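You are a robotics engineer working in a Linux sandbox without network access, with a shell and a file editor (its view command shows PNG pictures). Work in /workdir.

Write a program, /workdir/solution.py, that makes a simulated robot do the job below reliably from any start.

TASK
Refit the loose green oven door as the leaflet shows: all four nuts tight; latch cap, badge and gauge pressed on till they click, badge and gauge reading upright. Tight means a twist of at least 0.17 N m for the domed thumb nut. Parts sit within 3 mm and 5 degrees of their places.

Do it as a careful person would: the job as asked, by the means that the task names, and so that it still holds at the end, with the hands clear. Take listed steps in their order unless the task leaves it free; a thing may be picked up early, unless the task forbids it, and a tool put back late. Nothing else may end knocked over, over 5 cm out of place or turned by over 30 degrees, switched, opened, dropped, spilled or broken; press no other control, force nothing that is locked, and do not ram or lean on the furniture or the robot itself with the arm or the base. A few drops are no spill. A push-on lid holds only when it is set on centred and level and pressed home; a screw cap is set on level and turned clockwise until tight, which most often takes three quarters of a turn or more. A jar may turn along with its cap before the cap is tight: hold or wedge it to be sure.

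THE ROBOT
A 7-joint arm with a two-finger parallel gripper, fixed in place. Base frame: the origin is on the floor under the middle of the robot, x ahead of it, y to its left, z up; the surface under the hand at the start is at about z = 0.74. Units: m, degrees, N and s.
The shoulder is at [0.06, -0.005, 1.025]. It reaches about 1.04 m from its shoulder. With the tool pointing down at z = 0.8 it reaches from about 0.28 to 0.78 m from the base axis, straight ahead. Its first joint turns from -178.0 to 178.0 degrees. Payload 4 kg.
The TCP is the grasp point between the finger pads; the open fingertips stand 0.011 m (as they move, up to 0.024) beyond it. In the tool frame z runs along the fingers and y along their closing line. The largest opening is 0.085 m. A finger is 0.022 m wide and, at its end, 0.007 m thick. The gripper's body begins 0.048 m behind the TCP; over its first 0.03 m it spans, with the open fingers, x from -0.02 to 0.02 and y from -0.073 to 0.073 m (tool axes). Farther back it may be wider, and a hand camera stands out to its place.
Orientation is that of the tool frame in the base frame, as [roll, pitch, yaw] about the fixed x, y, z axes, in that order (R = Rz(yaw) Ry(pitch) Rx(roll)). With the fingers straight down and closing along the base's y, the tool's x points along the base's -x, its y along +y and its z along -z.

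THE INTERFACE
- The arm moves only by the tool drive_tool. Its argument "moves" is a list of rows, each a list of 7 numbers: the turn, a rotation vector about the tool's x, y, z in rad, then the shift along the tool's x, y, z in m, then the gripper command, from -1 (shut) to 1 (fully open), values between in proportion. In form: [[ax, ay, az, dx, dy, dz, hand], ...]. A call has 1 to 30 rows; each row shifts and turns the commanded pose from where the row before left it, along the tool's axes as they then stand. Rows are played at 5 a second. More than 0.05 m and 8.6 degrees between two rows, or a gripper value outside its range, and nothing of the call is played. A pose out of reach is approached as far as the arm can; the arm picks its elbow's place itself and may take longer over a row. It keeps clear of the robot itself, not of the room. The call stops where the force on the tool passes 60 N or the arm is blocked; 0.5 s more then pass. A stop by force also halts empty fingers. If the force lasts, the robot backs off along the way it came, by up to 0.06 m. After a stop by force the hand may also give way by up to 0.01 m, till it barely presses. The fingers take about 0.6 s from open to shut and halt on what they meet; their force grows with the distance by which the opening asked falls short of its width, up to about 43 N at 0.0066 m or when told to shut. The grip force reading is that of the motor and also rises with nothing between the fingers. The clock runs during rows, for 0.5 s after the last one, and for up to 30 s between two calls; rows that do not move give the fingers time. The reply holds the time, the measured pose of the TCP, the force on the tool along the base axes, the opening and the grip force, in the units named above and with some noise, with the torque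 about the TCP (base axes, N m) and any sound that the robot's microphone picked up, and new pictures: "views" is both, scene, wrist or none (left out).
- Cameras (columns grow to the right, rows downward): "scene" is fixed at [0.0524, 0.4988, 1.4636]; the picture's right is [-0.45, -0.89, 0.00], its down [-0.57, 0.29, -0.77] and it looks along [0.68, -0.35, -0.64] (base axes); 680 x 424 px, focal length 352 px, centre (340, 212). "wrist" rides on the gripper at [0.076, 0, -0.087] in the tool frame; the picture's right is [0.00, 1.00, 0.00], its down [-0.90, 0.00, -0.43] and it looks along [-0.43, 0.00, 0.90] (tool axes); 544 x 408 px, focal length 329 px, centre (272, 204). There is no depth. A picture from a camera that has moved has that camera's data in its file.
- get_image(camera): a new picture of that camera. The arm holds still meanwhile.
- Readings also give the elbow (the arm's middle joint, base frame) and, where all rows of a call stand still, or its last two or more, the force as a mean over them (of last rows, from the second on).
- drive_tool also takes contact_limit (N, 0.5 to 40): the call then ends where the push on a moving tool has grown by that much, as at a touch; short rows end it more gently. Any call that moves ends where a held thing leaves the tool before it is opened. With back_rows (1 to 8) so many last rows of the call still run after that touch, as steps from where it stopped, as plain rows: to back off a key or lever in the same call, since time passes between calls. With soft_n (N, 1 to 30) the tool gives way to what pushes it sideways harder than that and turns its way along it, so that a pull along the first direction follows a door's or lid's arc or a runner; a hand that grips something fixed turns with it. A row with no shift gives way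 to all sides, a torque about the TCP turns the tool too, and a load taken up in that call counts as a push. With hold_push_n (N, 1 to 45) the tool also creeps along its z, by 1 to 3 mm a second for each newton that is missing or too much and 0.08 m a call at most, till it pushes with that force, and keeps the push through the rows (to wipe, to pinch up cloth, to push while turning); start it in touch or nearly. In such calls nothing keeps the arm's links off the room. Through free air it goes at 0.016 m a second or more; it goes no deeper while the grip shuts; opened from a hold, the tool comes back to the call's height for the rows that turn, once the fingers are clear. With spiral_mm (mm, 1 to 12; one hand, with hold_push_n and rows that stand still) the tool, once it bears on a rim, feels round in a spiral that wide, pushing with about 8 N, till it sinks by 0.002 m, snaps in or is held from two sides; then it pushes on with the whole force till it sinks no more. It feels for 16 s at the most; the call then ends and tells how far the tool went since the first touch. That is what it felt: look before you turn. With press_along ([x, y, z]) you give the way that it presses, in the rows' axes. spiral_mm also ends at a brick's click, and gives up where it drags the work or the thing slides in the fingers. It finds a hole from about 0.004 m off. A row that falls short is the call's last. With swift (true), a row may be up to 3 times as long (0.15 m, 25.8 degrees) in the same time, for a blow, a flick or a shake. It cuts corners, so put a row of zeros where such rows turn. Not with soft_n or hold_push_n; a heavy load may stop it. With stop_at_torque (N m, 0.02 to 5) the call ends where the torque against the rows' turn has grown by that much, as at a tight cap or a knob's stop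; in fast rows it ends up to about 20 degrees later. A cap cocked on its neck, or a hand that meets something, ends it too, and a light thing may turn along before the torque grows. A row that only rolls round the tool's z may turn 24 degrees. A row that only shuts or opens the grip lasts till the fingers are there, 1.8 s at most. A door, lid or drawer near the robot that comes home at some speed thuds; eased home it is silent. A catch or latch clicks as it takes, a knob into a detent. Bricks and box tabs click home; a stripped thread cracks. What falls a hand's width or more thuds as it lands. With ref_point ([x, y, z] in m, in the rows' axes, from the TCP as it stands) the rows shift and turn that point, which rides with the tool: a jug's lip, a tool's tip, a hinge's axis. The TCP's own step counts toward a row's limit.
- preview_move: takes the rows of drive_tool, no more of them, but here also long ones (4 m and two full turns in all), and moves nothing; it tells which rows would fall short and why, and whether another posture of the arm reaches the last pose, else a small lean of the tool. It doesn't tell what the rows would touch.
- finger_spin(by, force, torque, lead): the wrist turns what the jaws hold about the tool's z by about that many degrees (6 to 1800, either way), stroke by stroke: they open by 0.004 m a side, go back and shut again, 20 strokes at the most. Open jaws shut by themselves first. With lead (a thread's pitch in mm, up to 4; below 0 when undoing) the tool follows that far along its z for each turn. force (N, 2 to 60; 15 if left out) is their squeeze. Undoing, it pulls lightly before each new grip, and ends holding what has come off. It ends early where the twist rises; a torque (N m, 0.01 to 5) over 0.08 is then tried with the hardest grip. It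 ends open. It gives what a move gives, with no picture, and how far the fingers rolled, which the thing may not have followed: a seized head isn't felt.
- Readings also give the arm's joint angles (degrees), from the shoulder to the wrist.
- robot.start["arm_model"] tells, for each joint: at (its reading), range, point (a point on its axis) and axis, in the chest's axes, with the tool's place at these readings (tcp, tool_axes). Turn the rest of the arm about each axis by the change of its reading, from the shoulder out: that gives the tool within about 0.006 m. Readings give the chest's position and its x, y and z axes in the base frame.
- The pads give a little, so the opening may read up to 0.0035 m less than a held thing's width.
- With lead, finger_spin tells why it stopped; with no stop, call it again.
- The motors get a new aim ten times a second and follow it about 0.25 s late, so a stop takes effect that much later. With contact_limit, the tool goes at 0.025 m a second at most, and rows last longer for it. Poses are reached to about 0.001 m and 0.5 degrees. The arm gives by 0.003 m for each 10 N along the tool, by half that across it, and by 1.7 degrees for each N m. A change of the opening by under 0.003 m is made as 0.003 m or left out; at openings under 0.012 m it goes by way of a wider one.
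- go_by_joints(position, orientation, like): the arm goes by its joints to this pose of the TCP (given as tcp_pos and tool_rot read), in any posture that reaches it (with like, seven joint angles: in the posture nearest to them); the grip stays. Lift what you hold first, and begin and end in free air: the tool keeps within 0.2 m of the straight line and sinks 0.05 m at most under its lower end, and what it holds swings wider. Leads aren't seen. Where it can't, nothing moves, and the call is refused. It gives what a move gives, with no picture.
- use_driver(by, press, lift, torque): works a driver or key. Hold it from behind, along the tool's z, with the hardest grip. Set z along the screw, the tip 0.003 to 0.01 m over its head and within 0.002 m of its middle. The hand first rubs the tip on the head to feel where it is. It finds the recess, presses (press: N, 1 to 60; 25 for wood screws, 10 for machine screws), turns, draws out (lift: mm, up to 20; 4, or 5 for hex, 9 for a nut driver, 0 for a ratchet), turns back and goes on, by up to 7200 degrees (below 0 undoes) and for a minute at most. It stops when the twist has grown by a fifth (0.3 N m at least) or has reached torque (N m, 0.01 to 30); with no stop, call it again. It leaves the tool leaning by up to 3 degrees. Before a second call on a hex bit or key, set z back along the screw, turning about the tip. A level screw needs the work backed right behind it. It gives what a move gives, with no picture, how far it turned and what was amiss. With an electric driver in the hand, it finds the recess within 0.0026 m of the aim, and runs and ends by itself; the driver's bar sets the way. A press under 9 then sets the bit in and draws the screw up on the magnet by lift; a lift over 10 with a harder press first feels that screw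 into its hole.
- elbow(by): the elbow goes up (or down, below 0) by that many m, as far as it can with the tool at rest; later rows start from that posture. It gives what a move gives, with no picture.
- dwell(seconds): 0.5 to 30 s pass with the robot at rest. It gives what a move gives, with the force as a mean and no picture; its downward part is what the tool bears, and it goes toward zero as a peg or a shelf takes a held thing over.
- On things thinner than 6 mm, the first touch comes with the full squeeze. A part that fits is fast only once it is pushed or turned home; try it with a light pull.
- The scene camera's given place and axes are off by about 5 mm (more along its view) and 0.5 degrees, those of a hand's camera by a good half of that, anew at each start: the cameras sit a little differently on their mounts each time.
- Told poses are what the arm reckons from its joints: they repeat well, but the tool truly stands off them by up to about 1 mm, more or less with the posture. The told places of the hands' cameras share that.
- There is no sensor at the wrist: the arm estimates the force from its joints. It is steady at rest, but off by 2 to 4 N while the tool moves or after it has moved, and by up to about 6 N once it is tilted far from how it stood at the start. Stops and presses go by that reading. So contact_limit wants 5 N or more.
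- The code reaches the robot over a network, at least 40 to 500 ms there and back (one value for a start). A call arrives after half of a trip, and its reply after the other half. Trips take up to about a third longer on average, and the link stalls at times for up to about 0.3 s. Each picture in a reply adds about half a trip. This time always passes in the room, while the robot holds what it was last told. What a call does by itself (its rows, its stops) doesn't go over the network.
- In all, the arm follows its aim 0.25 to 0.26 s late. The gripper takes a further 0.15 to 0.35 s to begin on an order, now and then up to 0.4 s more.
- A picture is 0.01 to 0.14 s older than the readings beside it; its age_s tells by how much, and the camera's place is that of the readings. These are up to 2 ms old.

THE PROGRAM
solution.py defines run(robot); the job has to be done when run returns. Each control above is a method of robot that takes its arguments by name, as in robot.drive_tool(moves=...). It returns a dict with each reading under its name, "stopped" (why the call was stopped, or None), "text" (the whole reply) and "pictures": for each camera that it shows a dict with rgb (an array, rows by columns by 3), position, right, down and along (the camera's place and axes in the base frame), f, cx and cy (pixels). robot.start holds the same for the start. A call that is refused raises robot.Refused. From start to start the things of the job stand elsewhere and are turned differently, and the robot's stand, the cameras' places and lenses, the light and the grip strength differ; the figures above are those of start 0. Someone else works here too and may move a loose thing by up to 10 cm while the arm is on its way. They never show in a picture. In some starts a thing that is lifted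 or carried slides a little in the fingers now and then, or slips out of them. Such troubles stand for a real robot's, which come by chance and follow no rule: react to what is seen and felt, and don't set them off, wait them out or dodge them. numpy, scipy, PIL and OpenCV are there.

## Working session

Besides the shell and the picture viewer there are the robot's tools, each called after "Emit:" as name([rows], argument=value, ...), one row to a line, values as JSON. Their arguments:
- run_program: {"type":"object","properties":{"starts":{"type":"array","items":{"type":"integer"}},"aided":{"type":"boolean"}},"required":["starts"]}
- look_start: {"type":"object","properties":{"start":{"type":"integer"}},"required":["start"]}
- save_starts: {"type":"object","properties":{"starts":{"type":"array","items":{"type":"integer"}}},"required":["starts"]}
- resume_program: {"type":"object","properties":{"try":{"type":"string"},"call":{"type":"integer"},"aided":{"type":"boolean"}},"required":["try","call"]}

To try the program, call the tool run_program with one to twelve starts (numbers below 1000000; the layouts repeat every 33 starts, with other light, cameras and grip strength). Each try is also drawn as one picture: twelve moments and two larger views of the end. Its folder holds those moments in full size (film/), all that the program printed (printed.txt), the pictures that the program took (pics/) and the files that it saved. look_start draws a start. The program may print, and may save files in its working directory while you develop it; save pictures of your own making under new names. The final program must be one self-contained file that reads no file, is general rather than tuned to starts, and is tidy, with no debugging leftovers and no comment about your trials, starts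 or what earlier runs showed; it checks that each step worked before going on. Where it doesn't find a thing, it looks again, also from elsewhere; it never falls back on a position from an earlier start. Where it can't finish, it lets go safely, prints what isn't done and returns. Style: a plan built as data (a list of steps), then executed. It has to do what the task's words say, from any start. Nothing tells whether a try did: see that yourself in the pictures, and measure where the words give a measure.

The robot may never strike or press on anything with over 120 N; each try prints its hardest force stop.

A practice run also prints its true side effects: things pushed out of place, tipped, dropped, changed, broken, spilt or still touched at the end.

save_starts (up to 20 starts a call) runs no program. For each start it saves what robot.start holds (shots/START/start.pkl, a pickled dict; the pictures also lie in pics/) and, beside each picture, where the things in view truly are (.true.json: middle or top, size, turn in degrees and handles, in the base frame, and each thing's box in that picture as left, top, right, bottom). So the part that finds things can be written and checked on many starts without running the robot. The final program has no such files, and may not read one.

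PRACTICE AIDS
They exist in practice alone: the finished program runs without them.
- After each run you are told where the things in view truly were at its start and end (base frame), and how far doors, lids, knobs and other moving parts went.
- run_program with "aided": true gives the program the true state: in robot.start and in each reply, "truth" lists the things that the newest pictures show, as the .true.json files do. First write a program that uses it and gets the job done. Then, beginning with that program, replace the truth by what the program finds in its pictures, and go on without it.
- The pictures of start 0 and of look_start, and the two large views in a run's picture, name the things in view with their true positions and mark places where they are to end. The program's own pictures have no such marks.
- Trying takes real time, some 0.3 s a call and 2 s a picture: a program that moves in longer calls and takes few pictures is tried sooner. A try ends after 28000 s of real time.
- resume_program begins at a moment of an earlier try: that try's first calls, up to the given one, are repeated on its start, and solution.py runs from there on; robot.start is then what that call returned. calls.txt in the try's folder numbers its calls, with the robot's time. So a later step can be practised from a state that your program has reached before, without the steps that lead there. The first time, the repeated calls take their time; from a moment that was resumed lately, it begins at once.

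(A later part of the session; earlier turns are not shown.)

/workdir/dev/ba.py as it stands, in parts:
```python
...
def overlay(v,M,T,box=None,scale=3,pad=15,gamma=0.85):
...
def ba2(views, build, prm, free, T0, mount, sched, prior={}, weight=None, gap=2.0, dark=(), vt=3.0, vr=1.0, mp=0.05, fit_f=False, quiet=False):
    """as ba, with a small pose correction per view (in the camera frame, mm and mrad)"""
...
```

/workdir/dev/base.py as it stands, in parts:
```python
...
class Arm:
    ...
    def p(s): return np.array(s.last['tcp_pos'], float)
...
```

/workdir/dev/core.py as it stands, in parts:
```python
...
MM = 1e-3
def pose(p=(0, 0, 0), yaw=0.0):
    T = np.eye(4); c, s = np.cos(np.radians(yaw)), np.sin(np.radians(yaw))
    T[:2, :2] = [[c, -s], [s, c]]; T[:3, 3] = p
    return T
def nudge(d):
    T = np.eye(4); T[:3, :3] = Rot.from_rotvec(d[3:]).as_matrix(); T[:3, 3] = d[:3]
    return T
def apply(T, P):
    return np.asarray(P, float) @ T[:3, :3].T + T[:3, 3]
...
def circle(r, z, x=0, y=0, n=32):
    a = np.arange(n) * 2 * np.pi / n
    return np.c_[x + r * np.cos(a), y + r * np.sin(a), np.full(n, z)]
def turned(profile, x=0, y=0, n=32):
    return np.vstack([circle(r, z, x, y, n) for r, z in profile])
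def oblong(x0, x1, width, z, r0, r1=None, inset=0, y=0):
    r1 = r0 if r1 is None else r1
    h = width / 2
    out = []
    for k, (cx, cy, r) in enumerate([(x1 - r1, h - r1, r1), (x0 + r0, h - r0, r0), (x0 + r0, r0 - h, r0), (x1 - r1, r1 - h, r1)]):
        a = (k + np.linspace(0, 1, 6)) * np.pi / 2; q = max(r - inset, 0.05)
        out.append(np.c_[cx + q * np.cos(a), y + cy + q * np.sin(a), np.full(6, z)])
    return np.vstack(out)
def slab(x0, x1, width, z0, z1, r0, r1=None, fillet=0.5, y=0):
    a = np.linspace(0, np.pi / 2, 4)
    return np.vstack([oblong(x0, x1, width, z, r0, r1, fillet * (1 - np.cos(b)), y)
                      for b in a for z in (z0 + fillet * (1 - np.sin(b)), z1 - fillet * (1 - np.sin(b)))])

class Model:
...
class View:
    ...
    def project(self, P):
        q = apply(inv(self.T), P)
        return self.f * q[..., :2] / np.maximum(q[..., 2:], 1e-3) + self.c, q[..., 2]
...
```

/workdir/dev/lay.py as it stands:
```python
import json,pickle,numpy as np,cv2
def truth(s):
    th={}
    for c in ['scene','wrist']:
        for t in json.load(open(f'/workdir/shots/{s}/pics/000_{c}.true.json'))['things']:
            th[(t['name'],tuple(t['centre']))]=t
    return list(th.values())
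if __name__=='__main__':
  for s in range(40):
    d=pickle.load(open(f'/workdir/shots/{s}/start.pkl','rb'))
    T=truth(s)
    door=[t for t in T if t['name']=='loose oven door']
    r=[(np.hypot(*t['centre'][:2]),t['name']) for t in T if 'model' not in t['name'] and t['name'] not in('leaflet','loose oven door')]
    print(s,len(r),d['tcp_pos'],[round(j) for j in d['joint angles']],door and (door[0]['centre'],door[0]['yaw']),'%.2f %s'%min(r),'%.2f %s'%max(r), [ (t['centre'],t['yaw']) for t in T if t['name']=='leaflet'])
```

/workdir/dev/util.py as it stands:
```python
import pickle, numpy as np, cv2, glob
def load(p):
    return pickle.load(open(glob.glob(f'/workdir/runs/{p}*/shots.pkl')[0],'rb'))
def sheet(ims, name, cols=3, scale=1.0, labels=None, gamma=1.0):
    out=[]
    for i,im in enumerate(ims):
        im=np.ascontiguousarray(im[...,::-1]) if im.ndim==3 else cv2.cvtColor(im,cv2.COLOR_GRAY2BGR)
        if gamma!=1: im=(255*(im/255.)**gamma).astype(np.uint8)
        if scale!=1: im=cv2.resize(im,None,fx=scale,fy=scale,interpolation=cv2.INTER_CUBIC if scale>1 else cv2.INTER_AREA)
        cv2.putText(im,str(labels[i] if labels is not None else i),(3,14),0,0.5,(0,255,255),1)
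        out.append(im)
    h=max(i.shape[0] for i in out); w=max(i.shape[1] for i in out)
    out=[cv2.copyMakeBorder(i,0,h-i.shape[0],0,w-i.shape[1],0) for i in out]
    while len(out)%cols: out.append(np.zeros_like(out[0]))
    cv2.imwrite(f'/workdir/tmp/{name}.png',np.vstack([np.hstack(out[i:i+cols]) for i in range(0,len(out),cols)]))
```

View /workdir/tmp/b.png

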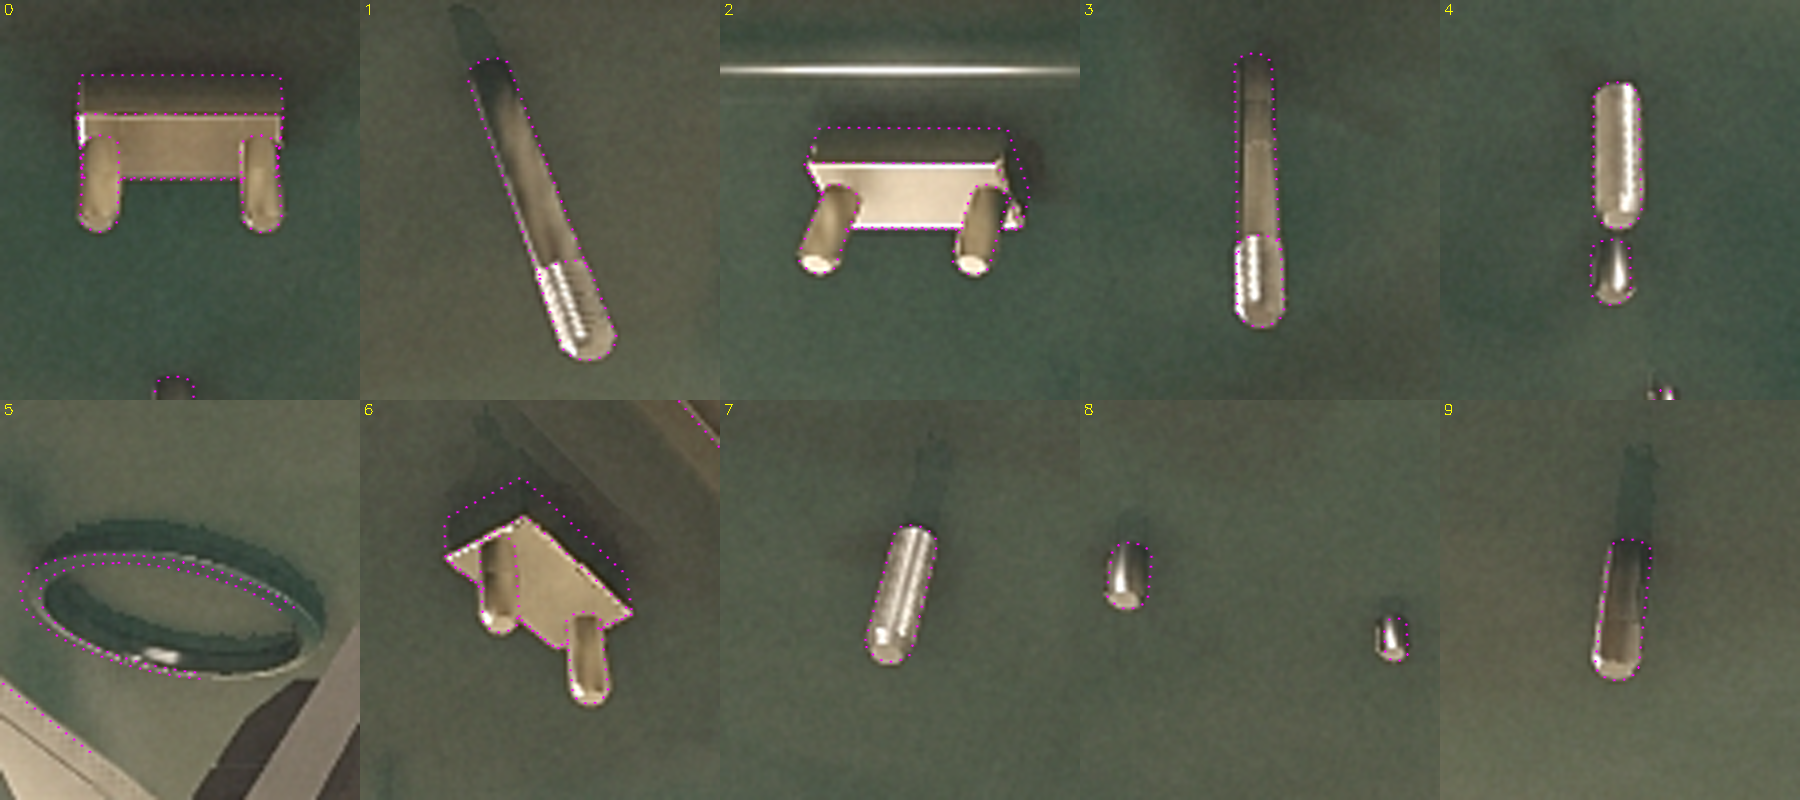

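```bash
cd /workdir/dev; cat > fitparts.py <<'E'
from ba import *
S=load('006'); S7=load('007')
m=np.array([-2.98,-1.7,-0.78,-1.36,-4.96,-3.63])*MM
def Vs(S,idx): return [View(S[i]['pictures']['wrist'],nudge(m)) for i in idx]
def knuckle(p):
    k=turned([(p['kr'],-p['kw']/2),(p['kr'],p['kw']/2)],n=24); return np.c_[k[:,0]+p['kx'],k[:,2],k[:,1]+p['kz']]
parts={
'strap':(Vs(S,[0,1,2,3]),(0.446,-0.245,89),dict(x0=-69,x1=50,w=22,h=10,r0=5,f=1,kx=58,kr=11,kw=30,kz=11,a=-52,b=-19,ra=3.8,rb=3.8),
   lambda p:Model([slab(p['x0'],p['x1'],p['w'],0,p['h'],p['r0'],fillet=p['f']),knuckle(p)],[],[circle(p['ra'],p['h'],p['a']),circle(p['rb'],p['h'],p['b'])]),['x0','x1']),
'handle':(Vs(S,[23,24,25,20,21,22]),(0.48,0.312,-10),dict(x0=-66,x1=66,w=20,h=11,r0=4,r1=8,f=2,a=-51,b=49,ra=4.2,rb=4.2),
   lambda p:Model([slab(p['x0'],p['x1'],p['w'],0,p['h'],p['r0'],p['r1'],fillet=p['f'])],[],[circle(p['ra'],p['h'],p['a']),circle(p['rb'],p['h'],p['b'])]),['x0']),
'latch':(Vs(S,[19,20,21,22,25]),(0.536,0.359,-1),dict(x0=-65,x1=65,w=14,h=8,r0=3,r1=4,f=1,a=53,ra=4.6,kx=5,kr=8,k0=17,k1=32,kh=34,nr=4.5,nh=14,tr=6),
   lambda p:Model([slab(p['x0'],p['x1'],p['w'],0,p['h'],p['r0'],p['r1'],fillet=p['f']),turned([(p['nr'],p['nh']),(p['kr'],p['k0']),(p['kr'],p['k1']),(p['tr'],p['kh'])],p['kx']),turned([(p['nr'],p['h']),(p['nr'],p['nh'])],p['kx'])],[],[circle(p['ra'],p['h'],p['a'])]),['x0','kh']),
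'badge':(Vs(S,[26,27,28])+Vs(S7,[0]),(0.646,0.443,159),dict(l=100,w=28,h=9.5,f=0.5,pl=92,pw=20,ph=10),
   lambda p:Model([slab(-p['l']/2,p['l']/2,p['w'],0,p['h'],0.6,fillet=p['f'])],[oblong(-p['l']/2,p['l']/2,p['w'],p['h'],.6)]),['f']),
'nut':(Vs(S,[4,5,6]),(0.6,-0.162,0),dict(r=12.3,h1=11,r2=9,h2=15,r3=4,h=18),
   lambda p:Model([turned([(p['r'],0),(p['r'],p['h1']),(p['r2'],p['h2']),(p['r3'],p['h'])])]),['YAW','h','h2']),
'pillar':(Vs(S,[7,8,9,23,25]),(0.408,0.363,0),dict(r=9.8,h=26,ra=3.4,rt=9.6),
   lambda p:Model([turned([(p['r'],0),(p['r'],p['h'])])],[circle(p['rt'],p['h'])],[circle(p['ra'],p['h'])]),['YAW']),
'bush':(Vs(S,[10,11,12]),(0.309,0.235,0),dict(r=11,h=8,ra=4.5),
   lambda p:Model([turned([(p['r'],0),(p['r'],p['h'])])],[circle(p['r'],p['h']),circle(p['ra'],p['h'])]),['YAW']),
'cap':(Vs(S,[16,17,18]),(0.346,0.455,0),dict(r0=10.5,r=11,h1=12,r2=7,h2=14,r3=2,h=15),
   lambda p:Model([turned([(p['r0'],0),(p['r'],p['h1']),(p['r2'],p['h2']),(p['r3'],p['h'])])]),['YAW','h']),
'gauge':(Vs(S7,[-3,-2,-1]),(0.329,0.375,106),dict(r0=21,r=22,h0=8,h=17.5,ra=2.2,rf=20),
   lambda p:Model([turned([(p['r0'],0),(p['r'],p['h0']),(p['r'],p['h'])])],[circle(p['rf'],p['h'])],[circle(p['ra'],p['h'])]),['YAW','h0']),
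}
ims=[]
for n,(V,(x,y,yaw),prm,build,fixed) in parts.items():
    prm.update(X=0,Y=0,YAW=0,Z=0); T0=pose([x,y,0.74],yaw)
    prm,_,(M,T),sc=ba2(V,build,prm,['X','Y']+(['YAW'] if 'YAW' not in fixed else []),T0,m,[(8,4),(6,2.5),(4,1.5)],mp=1e5,quiet=True,gap=1.5,vt=10,vr=10)
    prm,_,(M,T),sc=ba2(V,build,prm,[k for k in prm if k not in fixed],T0,m,[(5,2),(4,1.5),(3,1),(3,.8),(3,.7),(3,.7),(3,.7)],mp=1e5,quiet=True,prior={k:3 for k in prm},gap=1.5,vt=5,vr=10)
    print(n,round(sc,2),{k:round(float(v),1) for k,v in prm.items()})
    ims.append([overlay(v,M,T,scale=2 if n in('strap','handle','latch','badge') else 4,pad=8) for v in V[:3]])
sheet(sum(ims[:4],[]),'a',3); sheet(sum(ims[4:],[]),'b',5)
E
python3 fitparts.py
```

```text
strap 0.71 {'x0': -69.0, 'x1': 50.0, 'w': 22.4, 'h': 12.0, 'r0': 5.4, 'f': 0.8, 'kx': 56.8, 'kr': 11.2, 'kw': 29.8, 'kz': 11.6, 'a': -52.4, 'b': -19.3, 'ra': 3.8, 'rb': 3.7, 'X': -1.1, 'Y': -1.2, 'YAW': 0.1, 'Z': -0.9}
handle 0.67 {'x0': -66.0, 'x1': 64.5, 'w': 18.8, 'h': 9.3, 'r0': 4.1, 'r1': 8.3, 'f': -0.1, 'a': -51.3, 'b': 48.9, 'ra': 4.5, 'rb': 4.2, 'X': 2.0, 'Y': 0.7, 'YAW': 0.4, 'Z': 0.1}
latch 0.65 {'x0': -65.0, 'x1': 63.8, 'w': 13.5, 'h': 7.9, 'r0': 2.8, 'r1': 5.2, 'f': 0.2, 'a': 52.2, 'ra': 4.7, 'kx': 4.2, 'kr': 7.7, 'k0': 19.6, 'k1': 32.0, 'kh': 34.0, 'nr': 4.8, 'nh': 15.9, 'tr': 5.8, 'X': 1.7, 'Y': 0.6, 'YAW': 0.5, 'Z': -0.6}
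badge 0.69 {'l': 98.0, 'w': 28.2, 'h': 9.3, 'f': 0.5, 'pl': 92.0, 'pw': 20.0, 'ph': 10.0, 'X': 0.2, 'Y': 0.4, 'YAW': -0.2, 'Z': -2.3}
nut 0.57 {'r': 12.6, 'h1': 8.8, 'r2': 6.6, 'h2': 15.0, 'r3': 2.6, 'h': 18.0, 'X': 1.3, 'Y': -0.2, 'YAW': 0.0, 'Z': 0.2}
pillar 0.69 {'r': 9.8, 'h': 25.9, 'ra': 3.3, 'rt': 9.7, 'X': 0.7, 'Y': -0.2, 'YAW': 0.0, 'Z': -1.3}
bush 0.71 {'r': 10.6, 'h': 8.6, 'ra': 4.5, 'X': 0.4, 'Y': -0.4, 'YAW': 0.0, 'Z': -2.5}
cap 0.82 {'r0': 10.8, 'r': 11.0, 'h1': 10.5, 'r2': 7.2, 'h2': 13.9, 'r3': 2.0, 'h': 15.0, 'X': -0.8, 'Y': 0.5, 'YAW': 0.0, 'Z': -1.4}
gauge 0.62 {'r0': 22.5, 'r': 20.9, 'h0': 8.0, 'h': 15.4, 'ra': 2.2, 'rf': 20.9, 'X': 1.2, 'Y': 1.0, 'YAW': 0.0, 'Z': -0.9}
```

View /workdir/tmp/a.png

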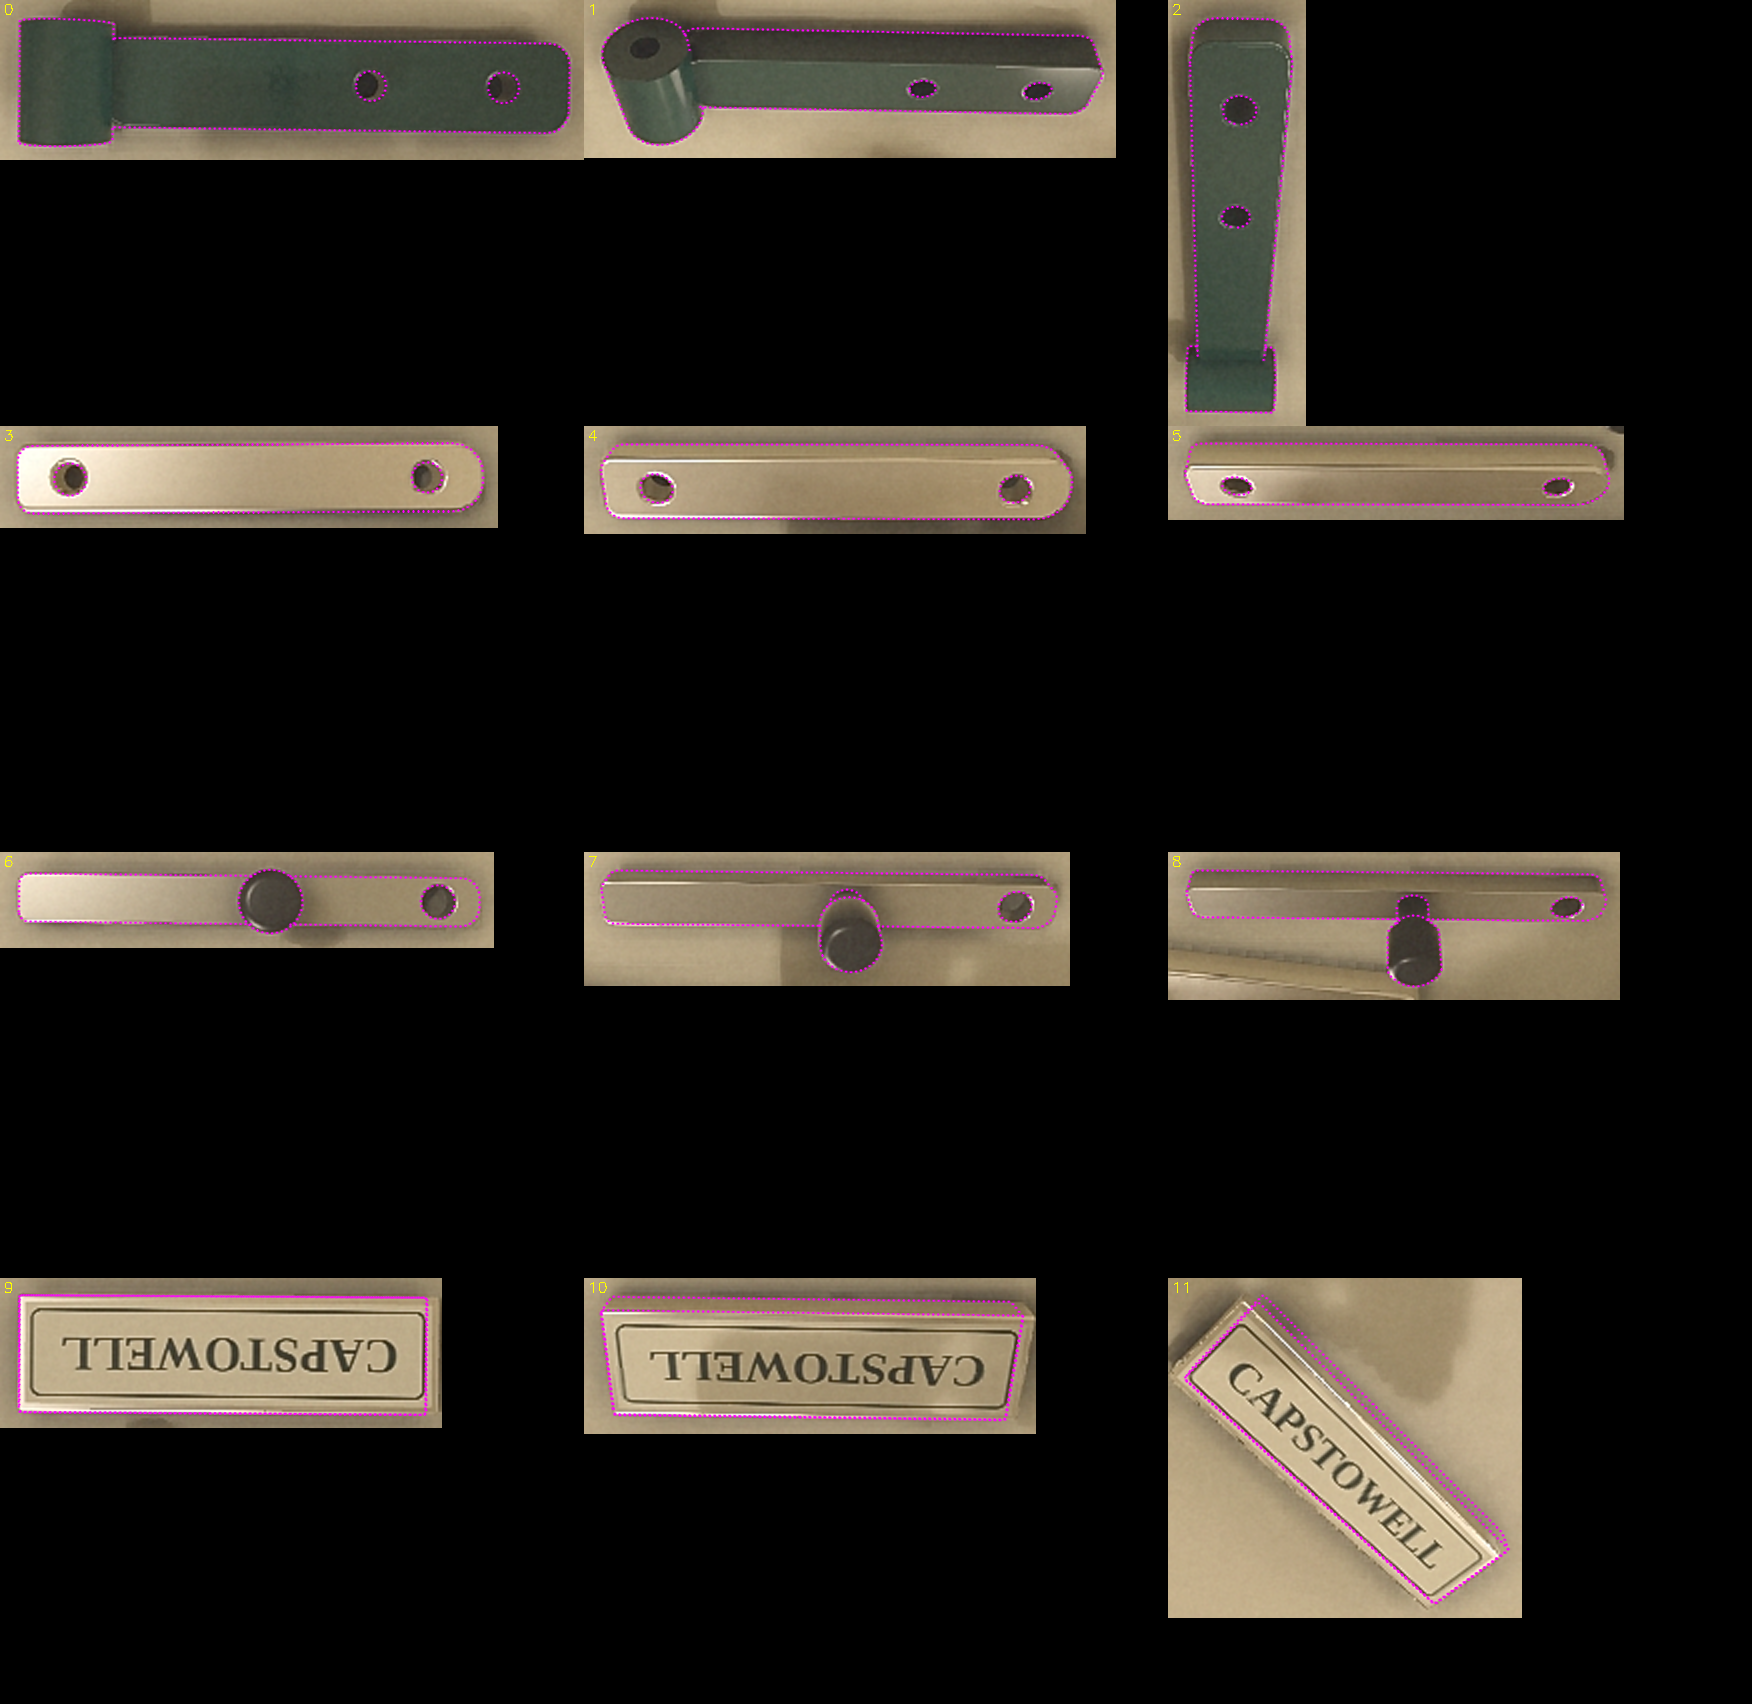

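```bash
cd /workdir/dev; cat > fitfinger.py <<'E'
from ba import *
from lay import truth
S=load('006'); S7=load('007')
m=np.array([-2.98,-1.7,-0.78,-1.36,-4.96,-3.63])*MM
def tool(s):
    T=np.eye(4); T[:3,:3]=Rot.from_euler('xyz',s['tool_rot'],degrees=True).as_matrix(); T[:3,3]=s['tcp_pos']; return T
def box(x,y0,y1,z0,z1): return np.array([(a,b,c) for a in (-x,x) for b in (y0,y1) for c in (z0,z1)],float)
ims=[]
for i in (27,35,36,37,38,39):
    s=S[i]; v=View(s['pictures']['wrist'],nudge(m)); v.free[3:-3,3:-3]=1; w=s['grip_width']*1000
    tip=11+np.sqrt(57.1**2-(w/2-5)**2)-43.1-0.7
    L=[]
    for sg in (1,-1):
        L.append(box(11,sg*w/2,sg*(w/2+7.5),tip-37.5,tip))
        L.append(np.vstack([box(7,sg*(w/2+7),sg*(w/2+12),tip-20,tip-10),box(14,sg*(w/2+1),sg*(w/2+27),tip-58,tip-39)]))
    ims.append(overlay(v,Model(L),tool(s),[60,220,484,408],2,gamma=0.6))
sheet(ims,'a',2)
def rect(v,T,hx,hy,z,cell=0.08):
    U,W=np.meshgrid(np.arange(-hx,hx,cell),np.arange(hy,-hy,-cell))
    uv,_=v.project(apply(T,np.dstack([U,W,np.full_like(U,z)])*MM))
    im=cv2.remap(v.rgb,uv.astype(np.float32),None,cv2.INTER_CUBIC)
    for u in range(-int(hx//5)*5,int(hx),5): cv2.line(im,(int((u+hx)/cell),0),(int((u+hx)/cell),2000),(0,0,255) if u==0 else (90,140,200),1)
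    for u in range(-int(hy//5)*5,int(hy),5): cv2.line(im,(0,int((hy-u)/cell)),(2000,int((hy-u)/cell)),(0,0,255) if u==0 else (90,140,200),1)
    return im
sheet([rect(View(S[26]['pictures']['wrist'],nudge(m)),pose([0.6468,0.4428,0.739],158.8),55,18,10),rect(View(S7[-3]['pictures']['wrist'],nudge(m)),pose([0.3277,0.3759,0.739],106),25,25,17)],'b',1)
for s in range(33):
    for t in truth(s):
        if 'model' in t['name'] or t['name'] in('leaflet','loose oven door'): continue
        d=np.array(t['centre'][:2])-[0.06,0]; r=np.hypot(*d)
        if r>0.72 or r<0.25: print(s,t['name'],round(r,3),round((t['yaw']-np.degrees(np.arctan2(d[1],d[0]))+90)%180-90) if t['size'][0]>0.05 else '',end=' | ')
    print()
E
python3 fitfinger.py
```

```text
0 handle pillar 0.737  | 
1 heat gauge 0.231  | 
2 handle pillar 0.756  | 
3 handle pillar 0.809  | 
4 hinge strap 0.739 36 | 4 name badge 0.848 -87 | 
5 handle pillar 0.737  | 5 handle pillar 0.726  | 5 domed thumb nut 0.816  | 5 name badge 0.815 64 | 
6 name badge 0.755 67 | 6 heat gauge 0.838  | 
7 latch cap 0.2  | 7 heat gauge 0.217  | 
8 name badge 0.735 -58 | 
9 handle pillar 0.865  | 9 handle bar 0.723 -15 | 9 latch bush 0.728  | 
10 hinge strap 0.738 -82 | 10 latch bush 0.247  | 10 domed thumb nut 0.214  | 
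11 hinge strap 0.76 19 | 11 handle pillar 0.746  | 11 name badge 0.845 -8 | 
12 hinge strap 0.744 49 | 12 handle pillar 0.759  | 
13 hinge strap 0.771 25 | 13 handle pillar 0.761  | 13 name badge 0.818 -81 | 
14 latch cap 0.746  | 
15 handle pillar 0.203  | 15 latch bush 0.221  | 15 latch cap 0.184  | 
16 latch cap 0.735  | 16 name badge 0.817 42 | 
17 latch bar 0.804 -85 | 
18 hinge strap 0.845 -45 | 18 latch bar 0.748 -35 | 18 domed thumb nut 0.735  | 
19 domed thumb nut 0.233  | 19 name badge 0.744 41 | 
20 domed thumb nut 0.741  | 
21 name badge 0.724 -38 | 
22 handle pillar 0.248  | 22 domed thumb nut 0.2  | 22 latch cap 0.733  | 
23 domed thumb nut 0.794  | 23 name badge 0.824 -29 | 
24 domed thumb nut 0.235  | 
25 hinge strap 0.733 15 | 25 handle bar 0.773 -25 | 25 name badge 0.853 51 | 
26 domed thumb nut 0.229  | 
27 hinge strap 0.729 22 | 27 hinge strap 0.729 15 | 27 name badge 0.842 -31 | 
28 handle pillar 0.742  | 28 latch cap 0.765  | 
29 name badge 0.754 7 | 
30 domed thumb nut 0.223  | 
31 handle pillar 0.235  | 
32 hinge strap 0.771 -42 | 32 name badge 0.814 89 | 
```

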